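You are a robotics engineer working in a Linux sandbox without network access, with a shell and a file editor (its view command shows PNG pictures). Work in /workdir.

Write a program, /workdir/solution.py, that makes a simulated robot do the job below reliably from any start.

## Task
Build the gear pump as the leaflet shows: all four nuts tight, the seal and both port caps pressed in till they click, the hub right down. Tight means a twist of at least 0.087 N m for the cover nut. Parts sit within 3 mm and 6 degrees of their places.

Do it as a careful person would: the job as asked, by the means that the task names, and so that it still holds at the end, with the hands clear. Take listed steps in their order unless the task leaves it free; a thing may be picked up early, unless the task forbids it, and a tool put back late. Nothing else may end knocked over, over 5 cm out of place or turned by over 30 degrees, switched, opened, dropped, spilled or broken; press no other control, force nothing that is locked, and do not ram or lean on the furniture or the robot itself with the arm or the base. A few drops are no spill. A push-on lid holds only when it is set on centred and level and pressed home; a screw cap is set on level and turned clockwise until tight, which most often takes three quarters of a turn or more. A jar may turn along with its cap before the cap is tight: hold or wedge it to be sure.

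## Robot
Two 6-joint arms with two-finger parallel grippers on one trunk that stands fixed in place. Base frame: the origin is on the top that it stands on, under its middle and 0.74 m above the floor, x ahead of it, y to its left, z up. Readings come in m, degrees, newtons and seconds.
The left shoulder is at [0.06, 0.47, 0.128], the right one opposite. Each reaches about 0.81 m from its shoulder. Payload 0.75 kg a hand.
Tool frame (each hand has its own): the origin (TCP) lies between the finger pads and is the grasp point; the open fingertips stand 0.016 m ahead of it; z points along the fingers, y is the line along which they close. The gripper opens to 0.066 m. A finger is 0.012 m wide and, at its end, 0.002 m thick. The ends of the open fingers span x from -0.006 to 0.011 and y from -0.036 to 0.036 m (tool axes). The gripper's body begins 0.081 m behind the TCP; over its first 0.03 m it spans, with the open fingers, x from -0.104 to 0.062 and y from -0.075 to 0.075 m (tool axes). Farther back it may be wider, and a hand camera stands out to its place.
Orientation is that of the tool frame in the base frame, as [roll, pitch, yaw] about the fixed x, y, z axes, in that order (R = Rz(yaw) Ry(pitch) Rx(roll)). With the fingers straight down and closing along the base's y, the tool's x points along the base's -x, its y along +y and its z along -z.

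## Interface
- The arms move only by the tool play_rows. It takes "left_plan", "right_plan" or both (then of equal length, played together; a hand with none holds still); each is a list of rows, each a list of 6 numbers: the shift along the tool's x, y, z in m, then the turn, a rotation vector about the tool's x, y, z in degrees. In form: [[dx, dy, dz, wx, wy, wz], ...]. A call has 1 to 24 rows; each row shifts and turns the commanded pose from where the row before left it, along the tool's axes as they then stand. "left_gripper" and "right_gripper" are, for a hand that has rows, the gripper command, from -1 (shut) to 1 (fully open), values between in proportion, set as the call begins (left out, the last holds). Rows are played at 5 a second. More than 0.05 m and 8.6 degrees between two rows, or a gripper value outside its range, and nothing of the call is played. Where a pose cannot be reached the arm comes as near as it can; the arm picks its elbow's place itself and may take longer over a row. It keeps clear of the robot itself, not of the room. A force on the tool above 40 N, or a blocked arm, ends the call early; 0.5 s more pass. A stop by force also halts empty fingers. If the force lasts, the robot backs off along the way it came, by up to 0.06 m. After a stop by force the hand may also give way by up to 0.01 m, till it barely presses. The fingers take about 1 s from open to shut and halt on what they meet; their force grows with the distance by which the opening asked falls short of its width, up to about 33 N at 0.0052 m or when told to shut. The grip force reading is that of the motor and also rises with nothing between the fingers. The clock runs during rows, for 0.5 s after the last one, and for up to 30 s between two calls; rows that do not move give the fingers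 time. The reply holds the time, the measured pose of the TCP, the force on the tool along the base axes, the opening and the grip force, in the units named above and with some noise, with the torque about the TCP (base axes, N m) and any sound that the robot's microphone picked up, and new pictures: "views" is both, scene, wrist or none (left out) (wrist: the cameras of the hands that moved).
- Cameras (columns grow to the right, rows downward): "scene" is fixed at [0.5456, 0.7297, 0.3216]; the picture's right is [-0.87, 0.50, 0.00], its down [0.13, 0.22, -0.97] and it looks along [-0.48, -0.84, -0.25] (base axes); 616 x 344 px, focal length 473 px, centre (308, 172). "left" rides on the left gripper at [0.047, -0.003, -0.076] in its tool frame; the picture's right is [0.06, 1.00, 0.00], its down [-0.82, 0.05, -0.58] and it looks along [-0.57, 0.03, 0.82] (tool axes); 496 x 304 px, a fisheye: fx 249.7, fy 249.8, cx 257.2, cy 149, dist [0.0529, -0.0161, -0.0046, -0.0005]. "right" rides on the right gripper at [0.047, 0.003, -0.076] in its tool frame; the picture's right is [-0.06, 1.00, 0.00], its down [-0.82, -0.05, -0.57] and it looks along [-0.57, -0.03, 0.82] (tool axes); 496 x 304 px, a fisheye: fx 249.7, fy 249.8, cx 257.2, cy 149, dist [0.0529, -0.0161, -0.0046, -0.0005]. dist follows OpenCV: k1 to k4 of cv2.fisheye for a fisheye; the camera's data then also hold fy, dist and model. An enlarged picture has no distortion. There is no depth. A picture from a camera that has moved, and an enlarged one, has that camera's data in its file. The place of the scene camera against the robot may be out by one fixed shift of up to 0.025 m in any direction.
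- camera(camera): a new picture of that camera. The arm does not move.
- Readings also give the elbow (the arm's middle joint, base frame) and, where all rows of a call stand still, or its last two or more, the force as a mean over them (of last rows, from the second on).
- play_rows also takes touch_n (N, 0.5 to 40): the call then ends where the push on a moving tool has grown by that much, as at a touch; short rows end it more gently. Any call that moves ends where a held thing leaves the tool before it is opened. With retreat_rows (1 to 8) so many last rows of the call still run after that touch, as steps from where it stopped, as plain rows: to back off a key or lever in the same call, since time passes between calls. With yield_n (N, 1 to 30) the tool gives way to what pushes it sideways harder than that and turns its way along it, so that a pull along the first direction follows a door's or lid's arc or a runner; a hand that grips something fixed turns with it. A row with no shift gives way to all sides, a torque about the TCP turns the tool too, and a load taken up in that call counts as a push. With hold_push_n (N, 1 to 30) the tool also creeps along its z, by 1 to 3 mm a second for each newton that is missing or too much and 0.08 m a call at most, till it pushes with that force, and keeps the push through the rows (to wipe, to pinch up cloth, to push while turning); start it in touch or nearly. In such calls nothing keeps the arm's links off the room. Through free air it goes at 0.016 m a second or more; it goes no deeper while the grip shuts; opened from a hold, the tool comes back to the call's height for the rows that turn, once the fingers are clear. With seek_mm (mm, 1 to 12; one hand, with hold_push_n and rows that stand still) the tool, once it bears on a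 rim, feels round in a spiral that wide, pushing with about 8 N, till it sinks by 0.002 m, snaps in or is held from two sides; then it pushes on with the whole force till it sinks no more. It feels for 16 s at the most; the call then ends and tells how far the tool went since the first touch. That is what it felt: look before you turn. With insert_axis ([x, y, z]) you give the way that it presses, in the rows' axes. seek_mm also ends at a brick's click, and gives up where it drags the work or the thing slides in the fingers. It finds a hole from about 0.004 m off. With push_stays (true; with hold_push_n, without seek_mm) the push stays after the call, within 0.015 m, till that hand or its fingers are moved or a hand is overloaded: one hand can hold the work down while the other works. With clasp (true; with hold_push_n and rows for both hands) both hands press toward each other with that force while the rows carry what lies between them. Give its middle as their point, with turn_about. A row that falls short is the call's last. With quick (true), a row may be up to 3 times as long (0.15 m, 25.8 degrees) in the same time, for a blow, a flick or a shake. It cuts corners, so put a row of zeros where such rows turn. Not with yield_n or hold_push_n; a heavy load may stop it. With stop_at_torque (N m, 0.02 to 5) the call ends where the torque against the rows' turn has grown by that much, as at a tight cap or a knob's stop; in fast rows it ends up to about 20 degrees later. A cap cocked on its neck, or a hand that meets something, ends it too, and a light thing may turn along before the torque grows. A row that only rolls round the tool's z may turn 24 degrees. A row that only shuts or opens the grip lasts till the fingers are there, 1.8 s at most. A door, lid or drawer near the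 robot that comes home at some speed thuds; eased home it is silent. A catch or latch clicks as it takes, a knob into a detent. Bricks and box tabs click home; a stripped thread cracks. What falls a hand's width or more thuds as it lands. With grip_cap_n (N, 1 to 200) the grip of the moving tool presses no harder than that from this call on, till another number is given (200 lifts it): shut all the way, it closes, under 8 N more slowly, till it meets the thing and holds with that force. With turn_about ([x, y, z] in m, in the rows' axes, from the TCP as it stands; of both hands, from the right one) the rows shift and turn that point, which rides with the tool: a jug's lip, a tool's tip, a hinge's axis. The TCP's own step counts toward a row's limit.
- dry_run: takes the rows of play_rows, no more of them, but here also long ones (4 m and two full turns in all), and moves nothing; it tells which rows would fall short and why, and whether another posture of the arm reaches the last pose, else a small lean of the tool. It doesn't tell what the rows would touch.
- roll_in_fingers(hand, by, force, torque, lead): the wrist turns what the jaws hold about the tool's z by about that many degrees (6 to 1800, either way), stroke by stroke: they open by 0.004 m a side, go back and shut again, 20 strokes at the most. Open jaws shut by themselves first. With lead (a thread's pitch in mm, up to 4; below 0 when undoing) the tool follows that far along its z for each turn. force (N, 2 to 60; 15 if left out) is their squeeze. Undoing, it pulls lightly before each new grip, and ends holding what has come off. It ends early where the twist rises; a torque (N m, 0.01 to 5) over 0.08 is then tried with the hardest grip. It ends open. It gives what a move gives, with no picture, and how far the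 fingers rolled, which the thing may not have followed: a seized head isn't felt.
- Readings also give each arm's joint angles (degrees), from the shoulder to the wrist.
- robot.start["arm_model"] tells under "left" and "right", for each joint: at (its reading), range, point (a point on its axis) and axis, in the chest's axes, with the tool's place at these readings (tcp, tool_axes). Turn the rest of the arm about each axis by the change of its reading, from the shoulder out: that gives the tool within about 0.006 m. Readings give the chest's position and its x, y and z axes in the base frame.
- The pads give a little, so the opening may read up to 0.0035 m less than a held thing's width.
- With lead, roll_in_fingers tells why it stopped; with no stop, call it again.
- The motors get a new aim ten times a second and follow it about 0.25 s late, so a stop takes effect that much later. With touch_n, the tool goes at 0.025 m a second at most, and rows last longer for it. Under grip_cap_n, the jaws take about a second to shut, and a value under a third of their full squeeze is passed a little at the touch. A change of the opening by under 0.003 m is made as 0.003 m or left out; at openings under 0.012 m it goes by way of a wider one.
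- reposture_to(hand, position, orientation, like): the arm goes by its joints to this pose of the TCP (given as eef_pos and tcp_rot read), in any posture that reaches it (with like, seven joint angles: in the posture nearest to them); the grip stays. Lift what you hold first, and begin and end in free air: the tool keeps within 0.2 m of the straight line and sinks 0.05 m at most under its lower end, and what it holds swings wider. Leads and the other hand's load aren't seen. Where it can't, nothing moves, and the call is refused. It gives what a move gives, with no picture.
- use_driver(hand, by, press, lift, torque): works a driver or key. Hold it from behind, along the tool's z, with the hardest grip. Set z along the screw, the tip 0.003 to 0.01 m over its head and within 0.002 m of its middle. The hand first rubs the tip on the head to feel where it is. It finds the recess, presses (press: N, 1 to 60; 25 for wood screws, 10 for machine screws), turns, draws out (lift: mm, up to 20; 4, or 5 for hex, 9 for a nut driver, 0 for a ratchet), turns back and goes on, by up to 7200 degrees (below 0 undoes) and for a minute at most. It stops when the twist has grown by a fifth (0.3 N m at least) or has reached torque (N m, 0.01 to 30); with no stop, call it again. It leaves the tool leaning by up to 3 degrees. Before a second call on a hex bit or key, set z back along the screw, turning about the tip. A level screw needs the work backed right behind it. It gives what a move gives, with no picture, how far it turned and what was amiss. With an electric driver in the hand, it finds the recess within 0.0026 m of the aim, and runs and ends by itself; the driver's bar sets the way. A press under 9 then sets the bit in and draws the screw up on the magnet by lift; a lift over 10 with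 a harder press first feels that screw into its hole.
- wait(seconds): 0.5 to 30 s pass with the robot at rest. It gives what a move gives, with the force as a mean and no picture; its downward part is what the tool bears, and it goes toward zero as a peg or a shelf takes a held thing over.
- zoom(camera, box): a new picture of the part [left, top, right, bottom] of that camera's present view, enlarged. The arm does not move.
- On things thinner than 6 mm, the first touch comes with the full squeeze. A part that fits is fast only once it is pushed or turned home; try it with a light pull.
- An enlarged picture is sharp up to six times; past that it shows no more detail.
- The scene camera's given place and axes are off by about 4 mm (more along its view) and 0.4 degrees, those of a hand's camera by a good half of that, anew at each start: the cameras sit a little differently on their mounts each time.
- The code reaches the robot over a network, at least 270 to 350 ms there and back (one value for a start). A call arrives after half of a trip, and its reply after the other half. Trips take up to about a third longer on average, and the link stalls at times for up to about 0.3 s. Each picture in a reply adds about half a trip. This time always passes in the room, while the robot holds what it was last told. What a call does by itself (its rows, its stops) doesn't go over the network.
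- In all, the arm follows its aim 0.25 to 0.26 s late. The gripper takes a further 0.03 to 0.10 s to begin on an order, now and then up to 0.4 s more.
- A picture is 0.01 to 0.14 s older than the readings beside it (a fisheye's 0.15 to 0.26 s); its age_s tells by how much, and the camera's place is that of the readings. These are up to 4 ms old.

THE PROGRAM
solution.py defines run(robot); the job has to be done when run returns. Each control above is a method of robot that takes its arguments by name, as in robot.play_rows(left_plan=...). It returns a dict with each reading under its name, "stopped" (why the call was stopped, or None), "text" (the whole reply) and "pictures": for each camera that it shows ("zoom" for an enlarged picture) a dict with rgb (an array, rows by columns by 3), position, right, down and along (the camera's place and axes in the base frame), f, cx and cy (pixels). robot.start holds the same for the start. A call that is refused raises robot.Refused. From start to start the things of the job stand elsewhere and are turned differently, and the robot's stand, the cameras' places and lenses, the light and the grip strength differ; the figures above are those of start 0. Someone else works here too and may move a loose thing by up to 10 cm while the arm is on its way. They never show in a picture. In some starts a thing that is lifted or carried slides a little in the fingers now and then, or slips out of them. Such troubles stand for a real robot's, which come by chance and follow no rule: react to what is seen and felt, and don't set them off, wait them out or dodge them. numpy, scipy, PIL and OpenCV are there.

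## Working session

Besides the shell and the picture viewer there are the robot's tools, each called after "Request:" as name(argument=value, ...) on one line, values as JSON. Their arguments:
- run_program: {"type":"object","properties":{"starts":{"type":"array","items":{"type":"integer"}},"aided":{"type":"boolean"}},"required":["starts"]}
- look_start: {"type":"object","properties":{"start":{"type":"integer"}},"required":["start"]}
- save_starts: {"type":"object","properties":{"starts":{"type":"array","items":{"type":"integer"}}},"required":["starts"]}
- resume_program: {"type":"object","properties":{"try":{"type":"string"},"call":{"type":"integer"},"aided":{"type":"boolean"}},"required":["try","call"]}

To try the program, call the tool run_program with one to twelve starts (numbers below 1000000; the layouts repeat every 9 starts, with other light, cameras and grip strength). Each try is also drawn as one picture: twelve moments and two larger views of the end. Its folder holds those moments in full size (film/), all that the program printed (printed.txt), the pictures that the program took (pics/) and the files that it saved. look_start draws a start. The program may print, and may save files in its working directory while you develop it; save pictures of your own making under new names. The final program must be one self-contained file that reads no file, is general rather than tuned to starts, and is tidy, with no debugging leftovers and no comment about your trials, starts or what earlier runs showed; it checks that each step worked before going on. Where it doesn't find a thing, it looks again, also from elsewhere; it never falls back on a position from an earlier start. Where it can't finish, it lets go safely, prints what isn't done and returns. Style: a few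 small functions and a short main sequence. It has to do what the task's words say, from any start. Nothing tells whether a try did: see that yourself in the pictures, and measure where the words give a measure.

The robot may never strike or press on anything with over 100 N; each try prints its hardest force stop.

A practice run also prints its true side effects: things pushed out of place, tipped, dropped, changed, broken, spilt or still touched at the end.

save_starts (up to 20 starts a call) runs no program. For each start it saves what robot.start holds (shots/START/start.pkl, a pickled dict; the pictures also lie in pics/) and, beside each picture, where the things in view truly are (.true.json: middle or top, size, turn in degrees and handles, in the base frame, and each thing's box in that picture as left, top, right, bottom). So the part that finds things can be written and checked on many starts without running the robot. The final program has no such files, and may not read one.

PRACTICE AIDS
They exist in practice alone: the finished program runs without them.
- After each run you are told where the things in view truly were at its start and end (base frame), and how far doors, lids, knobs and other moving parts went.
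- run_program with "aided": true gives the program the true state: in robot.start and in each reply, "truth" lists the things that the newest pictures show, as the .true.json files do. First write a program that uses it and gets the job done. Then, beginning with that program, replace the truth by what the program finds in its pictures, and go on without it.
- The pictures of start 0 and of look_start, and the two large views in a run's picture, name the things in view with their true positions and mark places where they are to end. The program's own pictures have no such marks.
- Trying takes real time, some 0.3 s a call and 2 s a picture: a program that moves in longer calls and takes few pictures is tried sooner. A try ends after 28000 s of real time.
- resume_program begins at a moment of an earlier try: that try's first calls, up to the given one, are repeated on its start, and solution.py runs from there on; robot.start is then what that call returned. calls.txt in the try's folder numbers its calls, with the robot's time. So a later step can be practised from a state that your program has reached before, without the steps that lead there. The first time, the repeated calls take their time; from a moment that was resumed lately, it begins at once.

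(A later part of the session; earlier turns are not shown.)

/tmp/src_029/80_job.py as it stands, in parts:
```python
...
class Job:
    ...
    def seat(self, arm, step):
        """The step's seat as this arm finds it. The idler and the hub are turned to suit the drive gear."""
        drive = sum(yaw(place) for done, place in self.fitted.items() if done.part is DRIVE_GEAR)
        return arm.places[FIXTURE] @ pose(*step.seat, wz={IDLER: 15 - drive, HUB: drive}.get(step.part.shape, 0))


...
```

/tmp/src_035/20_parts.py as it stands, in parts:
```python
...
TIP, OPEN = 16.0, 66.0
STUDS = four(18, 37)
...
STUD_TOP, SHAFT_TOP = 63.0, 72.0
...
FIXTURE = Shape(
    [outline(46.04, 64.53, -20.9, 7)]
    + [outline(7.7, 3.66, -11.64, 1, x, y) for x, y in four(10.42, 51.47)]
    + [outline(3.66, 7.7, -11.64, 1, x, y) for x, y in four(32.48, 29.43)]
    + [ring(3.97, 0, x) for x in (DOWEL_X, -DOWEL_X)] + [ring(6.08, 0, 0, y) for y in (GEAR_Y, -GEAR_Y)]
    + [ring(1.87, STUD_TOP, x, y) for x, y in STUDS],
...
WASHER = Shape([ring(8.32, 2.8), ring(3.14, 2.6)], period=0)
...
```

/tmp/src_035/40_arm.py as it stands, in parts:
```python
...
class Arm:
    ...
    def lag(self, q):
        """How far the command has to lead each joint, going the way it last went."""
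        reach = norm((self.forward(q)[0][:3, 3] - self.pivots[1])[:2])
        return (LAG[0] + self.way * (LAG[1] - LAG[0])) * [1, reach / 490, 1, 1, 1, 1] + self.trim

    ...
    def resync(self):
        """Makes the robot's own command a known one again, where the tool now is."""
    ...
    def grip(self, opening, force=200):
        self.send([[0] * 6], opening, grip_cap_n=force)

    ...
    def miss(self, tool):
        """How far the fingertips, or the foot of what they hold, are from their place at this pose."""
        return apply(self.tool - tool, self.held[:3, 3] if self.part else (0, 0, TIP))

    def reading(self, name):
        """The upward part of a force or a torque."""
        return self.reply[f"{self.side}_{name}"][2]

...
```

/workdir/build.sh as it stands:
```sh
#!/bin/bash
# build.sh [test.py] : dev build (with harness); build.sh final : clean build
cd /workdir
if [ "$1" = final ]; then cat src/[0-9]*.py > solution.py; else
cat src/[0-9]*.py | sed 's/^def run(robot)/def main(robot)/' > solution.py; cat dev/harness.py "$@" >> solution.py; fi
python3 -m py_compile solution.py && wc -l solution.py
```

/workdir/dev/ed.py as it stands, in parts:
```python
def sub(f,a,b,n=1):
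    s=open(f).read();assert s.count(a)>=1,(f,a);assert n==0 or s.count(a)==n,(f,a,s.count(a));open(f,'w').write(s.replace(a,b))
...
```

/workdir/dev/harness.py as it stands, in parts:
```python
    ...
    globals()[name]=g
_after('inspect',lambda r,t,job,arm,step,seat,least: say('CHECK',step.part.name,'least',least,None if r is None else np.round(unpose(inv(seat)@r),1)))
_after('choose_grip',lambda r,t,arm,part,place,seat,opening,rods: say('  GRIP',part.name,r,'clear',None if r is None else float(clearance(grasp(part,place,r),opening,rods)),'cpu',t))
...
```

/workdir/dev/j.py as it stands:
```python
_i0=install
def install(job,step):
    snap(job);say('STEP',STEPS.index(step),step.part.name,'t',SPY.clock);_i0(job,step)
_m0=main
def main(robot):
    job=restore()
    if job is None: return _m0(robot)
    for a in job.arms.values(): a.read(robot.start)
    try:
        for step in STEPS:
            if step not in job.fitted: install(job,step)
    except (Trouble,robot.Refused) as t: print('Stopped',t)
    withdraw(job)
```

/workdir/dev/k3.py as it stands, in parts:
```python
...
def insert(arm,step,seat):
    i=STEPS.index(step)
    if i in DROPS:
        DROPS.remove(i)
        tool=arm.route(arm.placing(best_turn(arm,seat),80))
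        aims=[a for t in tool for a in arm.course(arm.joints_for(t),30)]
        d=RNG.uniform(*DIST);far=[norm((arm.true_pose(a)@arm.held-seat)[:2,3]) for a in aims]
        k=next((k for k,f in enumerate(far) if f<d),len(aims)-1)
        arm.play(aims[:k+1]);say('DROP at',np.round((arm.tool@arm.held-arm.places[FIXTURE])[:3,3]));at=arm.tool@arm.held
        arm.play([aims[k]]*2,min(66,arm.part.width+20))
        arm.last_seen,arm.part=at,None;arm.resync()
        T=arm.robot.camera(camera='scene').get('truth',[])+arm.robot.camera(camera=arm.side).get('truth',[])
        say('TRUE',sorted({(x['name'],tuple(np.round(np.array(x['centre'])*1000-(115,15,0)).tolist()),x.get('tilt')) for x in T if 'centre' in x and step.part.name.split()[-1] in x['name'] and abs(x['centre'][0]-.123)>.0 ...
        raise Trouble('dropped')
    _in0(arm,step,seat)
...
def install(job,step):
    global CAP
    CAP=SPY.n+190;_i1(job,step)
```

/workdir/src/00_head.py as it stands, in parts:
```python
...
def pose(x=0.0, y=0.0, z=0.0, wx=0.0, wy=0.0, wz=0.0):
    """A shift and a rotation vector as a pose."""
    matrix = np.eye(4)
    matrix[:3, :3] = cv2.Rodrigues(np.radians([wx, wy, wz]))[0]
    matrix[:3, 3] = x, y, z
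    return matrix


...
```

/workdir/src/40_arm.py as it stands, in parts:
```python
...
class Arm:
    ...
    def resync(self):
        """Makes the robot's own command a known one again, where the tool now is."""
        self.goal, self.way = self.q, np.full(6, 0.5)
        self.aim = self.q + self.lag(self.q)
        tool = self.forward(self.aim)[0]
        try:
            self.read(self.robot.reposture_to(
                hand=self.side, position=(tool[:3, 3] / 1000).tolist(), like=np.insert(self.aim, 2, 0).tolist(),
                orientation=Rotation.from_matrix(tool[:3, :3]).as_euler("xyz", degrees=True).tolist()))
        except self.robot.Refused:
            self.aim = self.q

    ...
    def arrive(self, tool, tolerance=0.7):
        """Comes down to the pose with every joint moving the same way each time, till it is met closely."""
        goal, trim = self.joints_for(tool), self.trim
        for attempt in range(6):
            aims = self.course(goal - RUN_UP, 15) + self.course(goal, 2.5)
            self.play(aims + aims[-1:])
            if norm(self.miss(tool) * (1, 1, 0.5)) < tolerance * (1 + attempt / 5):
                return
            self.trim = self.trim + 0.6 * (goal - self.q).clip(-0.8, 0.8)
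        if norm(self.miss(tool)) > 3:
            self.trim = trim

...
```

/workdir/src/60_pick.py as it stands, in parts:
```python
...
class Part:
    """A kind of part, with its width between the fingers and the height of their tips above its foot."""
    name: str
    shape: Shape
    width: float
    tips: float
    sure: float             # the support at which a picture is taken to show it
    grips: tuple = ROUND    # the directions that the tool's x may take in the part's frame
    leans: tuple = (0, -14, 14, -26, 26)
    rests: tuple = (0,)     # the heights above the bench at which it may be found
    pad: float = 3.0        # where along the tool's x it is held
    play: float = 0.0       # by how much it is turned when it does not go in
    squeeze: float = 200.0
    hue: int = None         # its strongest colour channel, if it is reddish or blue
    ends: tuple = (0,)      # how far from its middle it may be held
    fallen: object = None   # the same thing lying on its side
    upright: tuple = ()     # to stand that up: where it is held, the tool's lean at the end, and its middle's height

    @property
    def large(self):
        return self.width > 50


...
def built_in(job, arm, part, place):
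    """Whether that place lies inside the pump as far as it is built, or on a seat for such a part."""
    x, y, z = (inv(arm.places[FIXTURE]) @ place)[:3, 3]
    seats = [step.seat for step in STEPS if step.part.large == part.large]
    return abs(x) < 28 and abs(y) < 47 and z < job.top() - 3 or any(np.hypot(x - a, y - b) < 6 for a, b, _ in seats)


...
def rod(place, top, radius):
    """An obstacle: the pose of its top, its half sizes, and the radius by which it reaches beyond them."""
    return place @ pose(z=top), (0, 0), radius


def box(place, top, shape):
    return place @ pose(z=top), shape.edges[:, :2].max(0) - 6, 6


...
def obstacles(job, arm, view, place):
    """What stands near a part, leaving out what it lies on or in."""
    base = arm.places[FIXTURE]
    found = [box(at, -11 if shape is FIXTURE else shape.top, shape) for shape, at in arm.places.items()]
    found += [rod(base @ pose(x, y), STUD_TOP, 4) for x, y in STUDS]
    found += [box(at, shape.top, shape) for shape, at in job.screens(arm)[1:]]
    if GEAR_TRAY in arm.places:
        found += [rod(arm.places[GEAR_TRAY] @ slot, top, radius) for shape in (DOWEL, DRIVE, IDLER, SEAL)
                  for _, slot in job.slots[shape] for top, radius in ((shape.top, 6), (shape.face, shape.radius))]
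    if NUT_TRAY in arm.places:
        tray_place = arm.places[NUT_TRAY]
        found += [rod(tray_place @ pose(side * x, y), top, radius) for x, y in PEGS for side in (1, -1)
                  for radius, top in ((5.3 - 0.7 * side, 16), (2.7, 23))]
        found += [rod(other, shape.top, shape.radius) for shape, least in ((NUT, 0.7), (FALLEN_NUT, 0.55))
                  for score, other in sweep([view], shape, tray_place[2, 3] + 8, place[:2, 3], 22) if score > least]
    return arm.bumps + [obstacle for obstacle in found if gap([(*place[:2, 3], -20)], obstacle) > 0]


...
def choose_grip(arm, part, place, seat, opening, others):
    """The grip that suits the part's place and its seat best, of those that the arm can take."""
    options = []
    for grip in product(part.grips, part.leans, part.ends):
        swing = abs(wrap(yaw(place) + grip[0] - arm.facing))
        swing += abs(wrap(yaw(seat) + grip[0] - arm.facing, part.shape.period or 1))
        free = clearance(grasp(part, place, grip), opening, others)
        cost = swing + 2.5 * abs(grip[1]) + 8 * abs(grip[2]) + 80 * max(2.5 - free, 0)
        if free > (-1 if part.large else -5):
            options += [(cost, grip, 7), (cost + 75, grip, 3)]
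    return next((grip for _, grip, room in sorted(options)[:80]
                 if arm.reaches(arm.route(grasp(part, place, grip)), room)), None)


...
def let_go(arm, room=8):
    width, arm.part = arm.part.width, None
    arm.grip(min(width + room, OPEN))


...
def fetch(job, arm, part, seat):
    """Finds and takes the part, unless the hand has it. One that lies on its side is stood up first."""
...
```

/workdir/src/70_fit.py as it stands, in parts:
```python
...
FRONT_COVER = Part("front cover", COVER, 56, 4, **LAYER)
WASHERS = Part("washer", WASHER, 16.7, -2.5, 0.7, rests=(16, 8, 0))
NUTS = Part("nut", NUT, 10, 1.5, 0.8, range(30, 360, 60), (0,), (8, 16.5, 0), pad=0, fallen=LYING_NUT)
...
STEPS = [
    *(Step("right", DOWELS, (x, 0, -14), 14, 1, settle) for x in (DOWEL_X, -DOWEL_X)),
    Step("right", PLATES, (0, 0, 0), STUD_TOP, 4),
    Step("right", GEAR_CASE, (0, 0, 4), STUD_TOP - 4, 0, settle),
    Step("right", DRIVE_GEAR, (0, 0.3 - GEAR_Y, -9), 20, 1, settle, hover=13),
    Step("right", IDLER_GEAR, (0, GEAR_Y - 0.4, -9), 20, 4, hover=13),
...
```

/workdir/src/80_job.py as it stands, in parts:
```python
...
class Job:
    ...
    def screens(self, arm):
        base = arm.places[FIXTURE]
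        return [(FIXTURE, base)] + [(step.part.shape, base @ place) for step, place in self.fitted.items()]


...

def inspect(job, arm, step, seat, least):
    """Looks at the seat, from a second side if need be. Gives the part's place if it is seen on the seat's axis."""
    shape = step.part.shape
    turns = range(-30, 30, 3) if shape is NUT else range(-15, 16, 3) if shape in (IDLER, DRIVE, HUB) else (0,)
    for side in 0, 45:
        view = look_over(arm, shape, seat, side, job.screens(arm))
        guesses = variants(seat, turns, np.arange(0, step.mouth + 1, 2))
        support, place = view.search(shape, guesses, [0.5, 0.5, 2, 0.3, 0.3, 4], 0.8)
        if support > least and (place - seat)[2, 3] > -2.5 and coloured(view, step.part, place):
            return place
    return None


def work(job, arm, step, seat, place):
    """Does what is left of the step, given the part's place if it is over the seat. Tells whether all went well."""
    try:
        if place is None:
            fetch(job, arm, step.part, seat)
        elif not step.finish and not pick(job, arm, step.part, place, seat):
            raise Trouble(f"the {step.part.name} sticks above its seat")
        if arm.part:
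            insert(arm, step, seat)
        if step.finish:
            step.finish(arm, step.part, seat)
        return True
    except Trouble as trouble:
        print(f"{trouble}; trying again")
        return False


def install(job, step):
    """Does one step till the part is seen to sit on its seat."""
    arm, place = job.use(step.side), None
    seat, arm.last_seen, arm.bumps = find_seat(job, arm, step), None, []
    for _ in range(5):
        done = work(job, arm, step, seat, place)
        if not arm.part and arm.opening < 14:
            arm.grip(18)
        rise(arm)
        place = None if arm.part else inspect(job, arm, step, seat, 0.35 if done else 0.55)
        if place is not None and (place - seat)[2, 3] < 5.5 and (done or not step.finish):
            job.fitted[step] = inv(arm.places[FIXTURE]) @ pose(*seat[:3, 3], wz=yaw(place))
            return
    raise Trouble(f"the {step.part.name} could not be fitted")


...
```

```bash
cd /workdir; cp -r src /tmp/src_039; cat dev/ed.py; cd dev; python3 - <<'E'
from ed import *
sub(A,'''        self.goal, self.way = self.q, np.full(6, 0.5)
        self.aim = self.q + self.lag(self.q)''','''        self.goal, self.way, self.trim = self.q, np.full(6, 0.5), np.zeros(6)
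        self.aim = self.q + self.lag(self.q)''')
sub(A,'''        """Comes down to the pose with every joint moving the same way each time, till it is met closely."""''',
'''        """Comes down to the pose with every joint moving the same way each time, till it is there or meets a thing."""''')
sub(A,'''            if norm(self.miss(tool) * (1, 1, 0.5)) < tolerance * (1 + attempt / 5):
''','''            if norm(self.miss(tool) * (1, 1, 0.5)) < tolerance * (1 + attempt / 5) or self.reading("force") > 10:
''')
sub(P,'''    seats = [step.seat for step in STEPS if step.part.large == part.large]
''','''    seats = [step.seat for step in STEPS if step.part.large == part.large and step.seat[2] + step.part.shape.top > z]
''')
sub(P,'''    base = arm.places[FIXTURE]
    found = [box(at, -11 if shape is FIXTURE else shape.top, shape) for shape, at in arm.places.items()]
    found += [rod(base @ pose(x, y), STUD_TOP, 4) for x, y in STUDS]
    found += [box(at, shape.top, shape) for shape, at in job.screens(arm)[1:]]
''','''    pump = job.screens(arm)
    found = [box(at, -11 if shape is FIXTURE else shape.top, shape) for shape, at in arm.places.items()]
    found += [box(at, shape.face + 0.5, shape) for shape, at in pump[1:]]
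    found += [rod(at @ pose(x, y), top + 1, radius + 1) for shape, at in pump for x, y, radius, _, top in shape.rods]
''')
sub(P,'''        cost = swing + 2.5 * abs(grip[1]) + 8 * abs(grip[2]) + 80 * max(2.5 - free, 0)''',
'''        cost = swing + part.lean_cost * abs(grip[1]) + 8 * abs(grip[2]) + 80 * max(2.5 - free, 0)''')
sub(P,'''    leans: tuple = (0, -14, 14, -26, 26)
''','''    leans: tuple = (0, -14, 14, -26, 26)
    lean_cost: float = 2.5  # how many degrees of the wrist's swing it is worth to save one of lean
''')
sub(P,'''    width, arm.part = arm.part.width, None
    arm.grip(min(width + room, OPEN))''','''    width, arm.part, arm.last_seen = arm.part.width, None, arm.tool @ arm.held
    arm.grip(min(width + room, OPEN))''')
sub(F,'''WASHERS = Part("washer", WASHER, 16.7, -2.5, 0.7, rests=(16, 8, 0))''','''WASHERS = Part("washer", WASHER, 16.7, -2.5, 0.7, rests=(16, 8, 0), lean_cost=14)''')
sub(J,'''def inspect(job, arm, step, seat, least):''','''def inspect(job, arm, step, seat):''')
sub(J,'''if support > least and (place''','''if support > 0.47 and (place''')
sub(J,'''inspect(job, arm, step, seat, 0.35 if done else 0.55)''','''inspect(job, arm, step, seat)''')
sub(J,'''    try:
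        if place is None:
            fetch(''','''    try:
        arm.resync()
        if place is None:
            fetch(''')
E
cd ..; sed -i "s/lambda r,t,job,arm,step,seat,least: say('CHECK',step.part.name,'least',least,/lambda r,t,job,arm,step,seat: say('CHECK',step.part.name,'least',0,/" dev/harness.py; grep -n "Part(" src/70_fit.py | cut -c1-130; grep -n "inspect" dev/*.py | grep -v "^dev/final\|^dev/t" | cut -c1-140
```

```text
def sub(f,a,b,n=1):
    s=open(f).read();assert s.count(a)>=1,(f,a);assert n==0 or s.count(a)==n,(f,a,s.count(a));open(f,'w').write(s.replace(a,b))
H,S,T,V,A,U,P,F,J=['/workdir/src/'+x+'.py' for x in '00_head 10_shape 20_parts 30_view 40_arm 50_survey 60_pick 70_fit 80_job'.split()]
128:LYING_DOWEL = Part("dowel", FALLEN_DOWEL, 8, 2, pad=0, upright=(19, 62, 22.5), **LYING)
129:LYING_DRIVE = Part("drive gear", FALLEN_DRIVE, 12, 6, upright=(0, 68, 55.5), **LYING)
130:LYING_IDLER = Part("idler gear", FALLEN_IDLER, 12, 11, ends=(19,), upright=(19, 62, 21.5), **LYING)
131:LYING_NUT = Part("nut", FALLEN_NUT, 10.4, 2.5, 0.7, (0, 180), BACKWARD, (8, 0), upright=(0, 38, 6.7))
133:HOOK = Part("hole", DOWEL, 0, -4, 0, leans=(0,), pad=3.5)
134:DOWELS = Part("dowel", DOWEL, 8, 32, 0.5, rests=(4, 0, 16), fallen=LYING_DOWEL)
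135:PLATES = Part("wear plate", PLATE, 56, -3, rests=(16, 0), hue=0, **LAYER)
136:GEAR_CASE = Part("gear case", CASE, 56, 4, **LAYER)
137:DRIVE_GEAR = Part("drive gear", DRIVE, 12, 48, 0.5, rests=(4, 0, 16), fallen=LYING_DRIVE)
138:IDLER_GEAR = Part("idler gear", IDLER, 12, 36, 0.5, rests=(4, 0, 16), play=4, fallen=LYING_IDLER)
139:FRONT_COVER = Part("front cover", COVER, 56, 4, **LAYER)
140:WASHERS = Part("washer", WASHER, 16.7, -2.5, 0.7, rests=(16, 8, 0), lean_cost=14)
141:NUTS = Part("nut", NUT, 10, 1.5, 0.8, range(30, 360, 60), (0,), (8, 16.5, 0), pad=0, fallen=LYING_NUT)
142:RED_PORT_CAP = Part("red cap", RED_CAP, 15.6, 8, 0.45, rests=(10, 14, 0), hue=0)
143:BLUE_PORT_CAP = Part("blue cap", BLUE_CAP, 17.6, 8, 0.45, rests=(10, 14, 0), hue=2)
144:SHAFT_SEAL = Part("seal", SEAL, 22, 8.5, 0.7, rests=(12, 18, 0), squeeze=5, hue=0)
145:COUPLING_HUB = Part("hub", HUB, 29.3, 4, 0.6, play=5)
dev/harness.py:65:_after('inspect',lambda r,t,job,arm,step,seat: say('CHECK',step.part.name,'least',0,None if r is None else np.round(unpose
dev/last_good.py:1141:def inspect(job, arm, step, seat, least):
dev/last_good.py:1178:        place = None if arm.part else inspect(job, arm, step, seat, part.sure * (0.5 if done else 0.85))
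dev/last_good.py:1273:_after('inspect',lambda r,t,job,arm,step,seat,least: say('CHECK',step.part.name,'least',least,None if r is None else n
```

```bash
cd /workdir/dev; python3 - <<'E'
from ed import *
l='''    lean_cost: float = 2.5  # how many degrees of the wrist's swing it is worth to save one of lean
'''
sub(P,l,'')
sub(P,'''    fallen: object = None ''',l+'''    fallen: object = None ''')
E
cat > k3d.py <<'E'
ORDER=2,3,4,6,7,8,9,10,11;DIST=10,150
def plan(r): return [8,9,10,11]
E
sed -i 's/CAP=SPY.n+190/CAP=SPY.n+260/' k3.py
cd ..
./build.sh dev/j.py dev/k3.py dev/k3d.py; awk 'length>120' src/*.py
```

```text
1540 solution.py
```

Request:
run_program(starts=[621,622,623,624,625,626,627,628], aided=true)

```text
start 621: the program ran to its end; ended at 1464 s after 667 calls; force stops 0; side effects: none; picture: runs/040_start621/film.png
truly, at the start (base frame, m): drive gear middle [0.069, -0.275, 0.045], turned 90.0 degrees; idler gear middle [0.069, -0.21, 0.027], turned 90.0 degrees; dowel pin middle [0.02, -0.242, 0.028], turned 90.0 degrees; wear plate middle [0.17, -0.299, 0.018], turned 90.0 degrees; dowel pin middle [0.02, -0.178, 0.028], turned 90.0 degrees; wear plate middle [0.175, -0.166, 0.018], turned 93.0 degrees; thick washer middle [0.123, 0.171, 0.018], turned 90.0 degrees; thick washer middle [0.123, 0.217, 0.018], turned 90.0 degrees; thick washer middle [0.123, 0.263, 0.018], turned 90.0 degrees; thick washer middle [0.123, 0.309, 0.018], turned 90.0 degrees; gear case middle [0.265, -0.132, 0.01], turned 88.0 degrees; front cover middle [0.063, 0.146, 0.01], turned 99.0 degrees; coupling hub middle [0.055, 0.271, 0.011], turned 113.0 degrees; cover nut middle [0.158, 0.177, 0.013], turned 84.0 degrees; cover nut middle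 [0.18, 0.223, 0.013], turned 81.0 degrees; cover nut middle [0.155, 0.273, 0.013], turned 91.0 degrees
truly, at the end (base frame, m): drive gear middle [0.115, 0.002, 0.062], turned 89.0 degrees; idler gear middle [0.069, -0.21, 0.027], turned 90.0 degrees; dowel pin middle [0.02, -0.242, 0.028], turned 90.0 degrees; wear plate middle [0.115, 0.015, 0.032], turned 89.0 degrees; dowel pin middle [0.02, -0.178, 0.028], turned 90.0 degrees; wear plate middle [0.115, 0.015, 0.056], turned 89.0 degrees; thick washer middle [0.133, 0.052, 0.079], turned -95.0 degrees; thick washer middle [0.097, -0.022, 0.079], turned 90.0 degrees; thick washer middle [0.097, 0.052, 0.079], turned -75.0 degrees; thick washer middle [0.133, -0.022, 0.079], turned 81.0 degrees; gear case middle [0.115, 0.015, 0.044], turned 89.0 degrees; front cover middle [0.115, 0.015, 0.068], turned 90.0 degrees; coupling hub middle [0.055, 0.271, 0.011], turned 113.0 degrees; cover nut middle [0.158, 0.177, 0.013], turned 84.0 degrees; cover nut middle [0.18, 0.223, 0.013], turned 81.0 degrees; cover nut middle [0.155, 0.273, 0.013], turned 91.0 degrees
[227] dropped; trying again
[275] dropped; trying again
[335] dropped; trying again
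[384] the left arm had to stop: stopped in row 1 (left hand): the held thing left the tool; the commanded pose is now the measured one; trying again
[467] the left arm had to stop: the washer slipped out; trying again
[615] dropped; trying again
RECOVERED
calls 667 clock 1463.4 real 2612

start 622: the program ran to its end; ended at 879 s after 417 calls; force stops 0; side effects: none; picture: runs/040_start622/film.png
truly, at the start (base frame, m): drive gear middle [0.069, -0.275, 0.045], turned 90.0 degrees; idler gear middle [0.069, -0.21, 0.027], turned 90.0 degrees; dowel pin middle [0.02, -0.242, 0.028], turned 90.0 degrees; wear plate middle [0.174, -0.298, 0.018], turned 89.0 degrees; dowel pin middle [0.02, -0.178, 0.028], turned 90.0 degrees; wear plate middle [0.169, -0.169, 0.018], turned 88.0 degrees; thick washer middle [0.123, 0.171, 0.018], turned 90.0 degrees; thick washer middle [0.123, 0.217, 0.018], turned 90.0 degrees; thick washer middle [0.123, 0.263, 0.018], turned 90.0 degrees; thick washer middle [0.123, 0.309, 0.018], turned 90.0 degrees; gear case middle [0.29, -0.146, 0.01], turned 102.0 degrees; front cover middle [-0.026, 0.144, 0.01], turned 88.0 degrees; coupling hub middle [0.079, 0.271, 0.011], turned 116.0 degrees; cover nut middle [0.139, 0.173, 0.013], turned 98.0 degrees; cover nut middle [0.167, 0.217, 0.021], turned 90.0 degrees; cover nut middle [0.158, 0.243, 0.013], turned 88.0 degrees
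truly, at the end (base frame, m): drive gear middle [0.115, 0.001, 0.062], turned 90.0 degrees; idler gear middle [0.069, -0.21, 0.027], turned 90.0 degrees; dowel pin middle [0.02, -0.242, 0.028], turned 90.0 degrees; wear plate middle [0.115, 0.015, 0.032], turned 90.0 degrees; dowel pin middle [0.02, -0.178, 0.028], turned 90.0 degrees; wear plate middle [0.115, 0.014, 0.056], turned 90.0 degrees; thick washer middle [0.133, 0.052, 0.079], turned 145.0 degrees; thick washer middle [0.097, -0.022, 0.079], turned 88.0 degrees; thick washer middle [0.097, 0.052, 0.079], turned 87.0 degrees; thick washer middle [0.133, -0.022, 0.079], turned -95.0 degrees; gear case middle [0.114, 0.015, 0.044], turned 90.0 degrees; front cover middle [0.114, 0.015, 0.068], turned 90.0 degrees; coupling hub middle [0.079, 0.271, 0.011], turned 116.0 degrees; cover nut middle [0.139, 0.173, 0.013], turned 98.0 degrees; cover nut middle [0.167, 0.217, 0.021], turned 90.0 degrees; cover nut middle [0.158, 0.243, 0.013], turned 88.0 degrees
[236] dropped; trying again
[284] dropped; trying again
[332] dropped; trying again
[377] the left arm had to stop: the washer slipped out; trying again
RECOVERED
calls 417 clock 878.8 real 1373

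start 623: the program ran to its end; ended at 1381 s after 612 calls; force stops 0; side effects: none; picture: runs/040_start623/film.png
truly, at the start (base frame, m): drive gear middle [0.069, -0.275, 0.045], turned 90.0 degrees; idler gear middle [0.069, -0.21, 0.027], turned 90.0 degrees; dowel pin middle [0.02, -0.242, 0.028], turned 90.0 degrees; wear plate middle [0.17, -0.299, 0.018], turned 90.0 degrees; dowel pin middle [0.02, -0.178, 0.028], turned 90.0 degrees; wear plate middle [0.164, -0.168, 0.018], turned 85.0 degrees; thick washer middle [0.123, 0.171, 0.018], turned 90.0 degrees; thick washer middle [0.123, 0.217, 0.018], turned 90.0 degrees; thick washer middle [0.123, 0.263, 0.018], turned 90.0 degrees; thick washer middle [0.123, 0.309, 0.018], turned 90.0 degrees; gear case middle [0.267, -0.21, 0.01], turned 97.0 degrees; front cover middle [-0.014, 0.212, 0.01], turned 118.0 degrees; coupling hub middle [0.074, 0.294, 0.011], turned 80.0 degrees; cover nut middle [0.177, 0.192, 0.013], turned 92.0 degrees; cover nut middle [0.157, 0.235, 0.013], turned 83.0 degrees; cover nut middle [0.171, 0.281, 0.013], turned 104.0 degrees
truly, at the end (base frame, m): drive gear middle [0.115, 0.002, 0.062], turned 89.0 degrees; idler gear middle [0.069, -0.21, 0.027], turned 90.0 degrees; dowel pin middle [0.02, -0.242, 0.028], turned 90.0 degrees; wear plate middle [0.114, 0.015, 0.032], turned 90.0 degrees; dowel pin middle [0.02, -0.178, 0.028], turned 90.0 degrees; wear plate middle [0.114, 0.015, 0.056], turned 90.0 degrees; thick washer middle [0.133, 0.052, 0.079], turned 90.0 degrees; thick washer middle [0.097, -0.021, 0.079], turned -81.0 degrees; thick washer middle [0.096, 0.052, 0.079], turned 88.0 degrees; thick washer middle [0.133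, -0.022, 0.079], turned 90.0 degrees; gear case middle [0.115, 0.015, 0.044], turned 90.0 degrees; front cover middle [0.115, 0.015, 0.068], turned 90.0 degrees; coupling hub middle [0.074, 0.294, 0.011], turned 80.0 degrees; cover nut middle [0.177, 0.192, 0.013], turned 92.0 degrees; cover nut middle [0.157, 0.235, 0.013], turned 83.0 degrees; cover nut middle [0.171, 0.281, 0.013], turned 104.0 degrees
[239] dropped; trying again
[301] dropped; trying again
[511] dropped; trying again
[570] dropped; trying again
RECOVERED
calls 612 clock 1379.9 real 2014

start 624: the program ran to its end; ended at 977 s after 436 calls; force stops 4, the hardest at 40 N; side effects: none; picture: runs/040_start624/film.png
truly, at the start (base frame, m): drive gear middle [0.069, -0.275, 0.045], turned 90.0 degrees; idler gear middle [0.069, -0.21, 0.027], turned 90.0 degrees; dowel pin middle [0.02, -0.242, 0.028], turned 90.0 degrees; wear plate middle [0.17, -0.299, 0.018], turned 90.0 degrees; dowel pin middle [0.02, -0.178, 0.028], turned 90.0 degrees; wear plate middle [0.157, -0.184, 0.017], turned 89.0 degrees; thick washer middle [0.123, 0.171, 0.018], turned 90.0 degrees; thick washer middle [0.123, 0.217, 0.018], turned 90.0 degrees; thick washer middle [0.123, 0.263, 0.018], turned 90.0 degrees; thick washer middle [0.123, 0.309, 0.018], turned 90.0 degrees; gear case middle [0.248, -0.118, 0.01], turned 99.0 degrees; front cover middle [-0.039, 0.118, 0.01], turned 65.0 degrees; coupling hub middle [0.081, 0.215, 0.011], turned 98.0 degrees; cover nut middle [0.157, 0.167, 0.013], turned 80.0 degrees; cover nut middle [0.166, 0.232, 0.013], turned -20.0 degrees; cover nut middle [0.171, 0.247, 0.013], turned -34.0 degrees
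truly, at the end (base frame, m): drive gear middle [0.115, 0.001, 0.062], turned 89.0 degrees; idler gear middle [0.069, -0.21, 0.027], turned 90.0 degrees; dowel pin middle [0.02, -0.242, 0.028], turned 90.0 degrees; wear plate middle [0.114, 0.015, 0.032], turned 90.0 degrees; dowel pin middle [0.02, -0.178, 0.028], turned 90.0 degrees; wear plate middle [0.115, 0.015, 0.056], turned 90.0 degrees; thick washer middle [0.133, 0.051, 0.079], turned -163.0 degrees; thick washer middle [0.097, -0.022, 0.079], turned 52.0 degrees; thick washer middle [0.102, 0.103, 0.002], turned 90.0 degrees; thick washer middle [0.123, 0.309, 0.018], turned 90.0 degrees; gear case middle [0.114, 0.015, 0.044], turned 90.0 degrees; front cover middle [0.115, 0.014, 0.068], turned 90.0 degrees; coupling hub middle [0.079, 0.217, 0.011], turned 112.0 degrees; cover nut middle [0.157, 0.167, 0.013], turned 80.0 degrees; cover nut middle [0.166, 0.232, 0.013], turned -20.0 degrees; cover nut middle [0.171, 0.247, 0.013], turned -34.0 degrees
[248] dropped; trying again
[307] dropped; trying again
[355] dropped; trying again
[373] the left arm had to stop: stopped in row 7 (left hand): the force on the tool passed its limit at 40 N (the readings are from after the stop); the commanded pose is now the measured one; trying again
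[392] the left arm had to stop: stopped in row 7 (left hand): the force on the tool passed its limit at 40 N (the readings are from after the stop); the commanded pose is now the measured one; trying again
[411] the left arm had to stop: stopped in row 7 (left hand): the force on the tool passed its limit at 40 N (the readings are from after the stop); the commanded pose is now the measured one; trying again
[430] the left arm had to stop: stopped in row 7 (left hand): the force on the tool passed its limit at 40 N (the readings are from after the stop); the commanded pose is now the measured one; trying again
[436] FAILED the washer could not be fitted
calls 436 clock 976.1 real 1656

start 625: the program ran to its end; ended at 1409 s after 661 calls; force stops 0; side effects: none; picture: runs/040_start625/film.png
truly, at the start (base frame, m): drive gear middle [0.069, -0.275, 0.045], turned 90.0 degrees; idler gear middle [0.069, -0.21, 0.027], turned 90.0 degrees; dowel pin middle [0.02, -0.242, 0.028], turned 90.0 degrees; wear plate middle [0.169, -0.305, 0.018], turned 87.0 degrees; dowel pin middle [0.02, -0.178, 0.028], turned 90.0 degrees; wear plate middle [0.17, -0.171, 0.018], turned 90.0 degrees; thick washer middle [0.123, 0.171, 0.018], turned 90.0 degrees; thick washer middle [0.123, 0.217, 0.018], turned 90.0 degrees; thick washer middle [0.123, 0.263, 0.018], turned 90.0 degrees; thick washer middle [0.123, 0.309, 0.018], turned 90.0 degrees; gear case middle [0.269, -0.094, 0.01], turned 111.0 degrees; front cover middle [0.002, 0.153, 0.01], turned 67.0 degrees; coupling hub middle [0.033, 0.282, 0.011], turned 89.0 degrees; cover nut middle [0.167, 0.171, 0.021], turned 90.0 degrees; cover nut middle [0.181, 0.23, 0.013], turned 84.0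 degrees; cover nut middle [0.175, 0.277, 0.013], turned 70.0 degrees
truly, at the end (base frame, m): drive gear middle [0.115, 0.002, 0.062], turned 89.0 degrees; idler gear middle [0.069, -0.21, 0.027], turned 90.0 degrees; dowel pin middle [0.02, -0.242, 0.028], turned 90.0 degrees; wear plate middle [0.114, 0.015, 0.032], turned 90.0 degrees; dowel pin middle [0.02, -0.178, 0.028], turned 90.0 degrees; wear plate middle [0.114, 0.015, 0.056], turned 90.0 degrees; thick washer middle [0.096, -0.022, 0.079], turned -112.0 degrees; thick washer middle [0.133, 0.052, 0.079], turned 90.0 degrees; thick washer middle [0.097, 0.052, 0.079], turned 120.0 degrees; thick washer middle [0.129, 0.026, 0.079], turned 88.0 degrees; gear case middle [0.115, 0.015, 0.044], turned 90.0 degrees; front cover middle [0.115, 0.015, 0.068], turned 90.0 degrees; coupling hub middle [0.033, 0.282, 0.011], turned 89.0 degrees; cover nut middle [0.167, 0.171, 0.021], turned 99.0 degrees; shaft seal middle [0.069, -0.146, 0.02], turned 90.0 degrees; port cap middle [0.245, -0.01, 0.018], turned 90.0 degrees
[240] dropped; trying again
[298] dropped; trying again
[350] dropped; trying again
[400] dropped; trying again
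[530] no washer could be found and taken; trying again
[635] no washer could be found and taken; trying again
d, guess, seat) for kind, guess in leads(job, arm, part)):
                                ~~~~^^^^^^^^^^^^^^^^^^^^^^^^^^^^^
  File "solution.py", line 1533, in pick
    if SPY.n>CAP: raise Enough()
                  ^^^^^^^^^^^^^^
<run_path>.Enough

calls 661 clock 1407.9 real 2301

start 626: the program ran to its end; ended at 1367 s after 675 calls; force stops 0; side effects: none; picture: runs/040_start626/film.png
truly, at the start (base frame, m): drive gear middle [0.069, -0.275, 0.045], turned 90.0 degrees; idler gear middle [0.069, -0.21, 0.027], turned 90.0 degrees; dowel pin middle [0.02, -0.242, 0.028], turned 90.0 degrees; wear plate middle [0.17, -0.299, 0.018], turned 90.0 degrees; dowel pin middle [0.02, -0.178, 0.028], turned 90.0 degrees; wear plate middle [0.179, -0.17, 0.018], turned 92.0 degrees; thick washer middle [0.123, 0.171, 0.018], turned 90.0 degrees; thick washer middle [0.123, 0.217, 0.018], turned 90.0 degrees; thick washer middle [0.123, 0.263, 0.018], turned 90.0 degrees; thick washer middle [0.123, 0.309, 0.018], turned 90.0 degrees; gear case middle [0.274, -0.197, 0.01], turned 96.0 degrees; front cover middle [0.012, 0.148, 0.01], turned 69.0 degrees; coupling hub middle [0.001, 0.334, 0.011], turned 100.0 degrees; cover nut middle [0.158, 0.178, 0.013], turned 104.0 degrees; cover nut middle [0.172, 0.23, 0.013], turned 78.0 degrees; cover nut middle [0.158, 0.259, 0.013], turned 84.0 degrees
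truly, at the end (base frame, m): drive gear middle [0.115, 0.001, 0.062], turned 90.0 degrees; idler gear middle [0.069, -0.21, 0.027], turned 90.0 degrees; dowel pin middle [0.02, -0.242, 0.028], turned 90.0 degrees; wear plate middle [0.114, 0.015, 0.032], turned 90.0 degrees; dowel pin middle [0.02, -0.178, 0.028], turned 90.0 degrees; wear plate middle [0.114, 0.015, 0.056], turned 90.0 degrees; thick washer middle [0.131, 0.138, 0.006], turned -94.0 degrees; thick washer middle [0.133, 0.052, 0.079], turned 90.0 degrees; thick washer middle [0.096, -0.022, 0.079], turned -54.0 degrees; thick washer middle [0.097, 0.052, 0.079], turned 84.0 degrees; gear case middle [0.115, 0.015, 0.044], turned 90.0 degrees; front cover middle [0.115, 0.015, 0.068], turned 90.0 degrees; coupling hub middle [0.001, 0.334, 0.011], turned 100.0 degrees; cover nut middle [0.158, 0.178, 0.013], turned 104.0 degrees; cover nut middle [0.172, 0.23, 0.013], turned 78.0 degrees; cover nut middle [0.158, 0.259, 0.013], turned 84.0 degrees
[229] dropped; trying again
[309] dropped; trying again
[377] dropped; trying again
[575] no washer could be found and taken; trying again
d, guess, seat) for kind, guess in leads(job, arm, part)):
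                                ~~~~^^^^^^^^^^^^^^^^^^^^^^^^^^^^^
  File "solution.py", line 1533, in pick
    if SPY.n>CAP: raise Enough()
                  ^^^^^^^^^^^^^^
<run_path>.Enough

calls 675 clock 1365.9 real 2039

start 627: the program ran to its end; ended at 1429 s after 675 calls; force stops 0; side effects: none; picture: runs/040_start627/film.png
truly, at the start (base frame, m): drive gear middle [0.069, -0.275, 0.045], turned 90.0 degrees; idler gear middle [0.069, -0.21, 0.027], turned 90.0 degrees; dowel pin middle [0.02, -0.242, 0.028], turned 90.0 degrees; wear plate middle [0.176, -0.303, 0.018], turned 96.0 degrees; dowel pin middle [0.02, -0.178, 0.028], turned 90.0 degrees; wear plate middle [0.17, -0.171, 0.018], turned 90.0 degrees; thick washer middle [0.123, 0.171, 0.018], turned 90.0 degrees; thick washer middle [0.123, 0.217, 0.018], turned 90.0 degrees; thick washer middle [0.123, 0.263, 0.018], turned 90.0 degrees; thick washer middle [0.123, 0.309, 0.018], turned 90.0 degrees; gear case middle [0.297, -0.101, 0.01], turned 95.0 degrees; front cover middle [0.057, 0.164, 0.01], turned 92.0 degrees; coupling hub middle [-0.006, 0.323, 0.011], turned 129.0 degrees; cover nut middle [0.167, 0.171, 0.021], turned 90.0 degrees; cover nut middle [0.16, 0.231, 0.013], turned 98.0 degrees; cover nut middle [0.181, 0.283, 0.013], turned 95.0 degrees
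truly, at the end (base frame, m): drive gear middle [0.115, 0.002, 0.062], turned 90.0 degrees; idler gear middle [0.069, -0.21, 0.027], turned 90.0 degrees; dowel pin middle [0.02, -0.242, 0.028], turned 90.0 degrees; wear plate middle [0.115, 0.015, 0.032], turned 90.0 degrees; dowel pin middle [0.02, -0.178, 0.028], turned 90.0 degrees; wear plate middle [0.115, 0.015, 0.056], turned 90.0 degrees; thick washer middle [0.133, 0.053, 0.079], turned 68.0 degrees; thick washer middle [0.097, -0.022, 0.079], turned 75.0 degrees; thick washer middle [0.097, 0.053, 0.079], turned 80.0 degrees; thick washer middle [0.132, -0.022, 0.079], turned -93.0 degrees; gear case middle [0.115, 0.015, 0.044], turned 90.0 degrees; front cover middle [0.115, 0.015, 0.068], turned 90.0 degrees; coupling hub middle [-0.006, 0.323, 0.011], turned 129.0 degrees; cover nut middle [0.167, 0.171, 0.021], turned 90.0 degrees; cover nut middle [0.16, 0.231, 0.013], turned 98.0 degrees; shaft seal middle [0.069, -0.146, 0.02], turned 90.0 degrees
[239] dropped; trying again
[495] dropped; trying again
[545] dropped; trying again
[634] dropped; trying again
RECOVERED
calls 675 clock 1428.2 real 2287

start 628: the program ran to its end; ended at 1468 s after 698 calls; force stops 0; side effects: none; picture: runs/040_start628/film.png
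truly, at the start (base frame, m): drive gear middle [0.069, -0.275, 0.045], turned 90.0 degrees; idler gear middle [0.069, -0.21, 0.027], turned 90.0 degrees; dowel pin middle [0.02, -0.242, 0.028], turned 90.0 degrees; wear plate middle [0.162, -0.295, 0.018], turned 92.0 degrees; dowel pin middle [0.02, -0.178, 0.028], turned 90.0 degrees; wear plate middle [0.17, -0.171, 0.018], turned 90.0 degrees; thick washer middle [0.123, 0.171, 0.018], turned 90.0 degrees; thick washer middle [0.123, 0.217, 0.018], turned 90.0 degrees; thick washer middle [0.123, 0.263, 0.018], turned 90.0 degrees; thick washer middle [0.123, 0.309, 0.018], turned 90.0 degrees; gear case middle [0.257, -0.138, 0.01], turned 75.0 degrees; front cover middle [-0.006, 0.215, 0.01], turned 106.0 degrees; coupling hub middle [0.074, 0.269, 0.011], turned 90.0 degrees; cover nut middle [0.175, 0.184, 0.013], turned 105.0 degrees; cover nut middle [0.178, 0.241, 0.013], turned 91.0 degrees; cover nut middle [0.169, 0.298, 0.013], turned 83.0 degrees
truly, at the end (base frame, m): drive gear middle [0.115, 0.002, 0.062], turned 90.0 degrees; idler gear middle [0.069, -0.21, 0.027], turned 90.0 degrees; dowel pin middle [0.02, -0.242, 0.028], turned 90.0 degrees; wear plate middle [0.115, 0.015, 0.032], turned 90.0 degrees; dowel pin middle [0.02, -0.178, 0.028], turned 90.0 degrees; wear plate middle [0.115, 0.015, 0.056], turned 90.0 degrees; thick washer middle [0.097, 0.052, 0.079], turned -78.0 degrees; thick washer middle [0.133, 0.052, 0.079], turned 91.0 degrees; thick washer middle [0.097, -0.022, 0.079], turned 91.0 degrees; thick washer middle [0.128, 0.031, 0.079], turned 84.0 degrees; gear case middle [0.115, 0.015, 0.044], turned 90.0 degrees; front cover middle [0.115, 0.015, 0.068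], turned 90.0 degrees; coupling hub middle [0.074, 0.269, 0.011], turned 90.0 degrees; cover nut middle [0.175, 0.184, 0.013], turned 105.0 degrees; cover nut middle [0.154, 0.213, 0.013], turned 88.0 degrees; cover nut middle [0.178, 0.241, 0.013], turned 91.0 degrees
[241] dropped; trying again
[295] dropped; trying again
[389] dropped; trying again
[452] dropped; trying again
[556] no washer could be found and taken; trying again
[662] no washer could be found and taken; trying again
d, guess, seat) for kind, guess in leads(job, arm, part)):
                                ~~~~^^^^^^^^^^^^^^^^^^^^^^^^^^^^^
  File "solution.py", line 1533, in pick
    if SPY.n>CAP: raise Enough()
                  ^^^^^^^^^^^^^^
<run_path>.Enough

calls 698 clock 1467.6 real 2199
```

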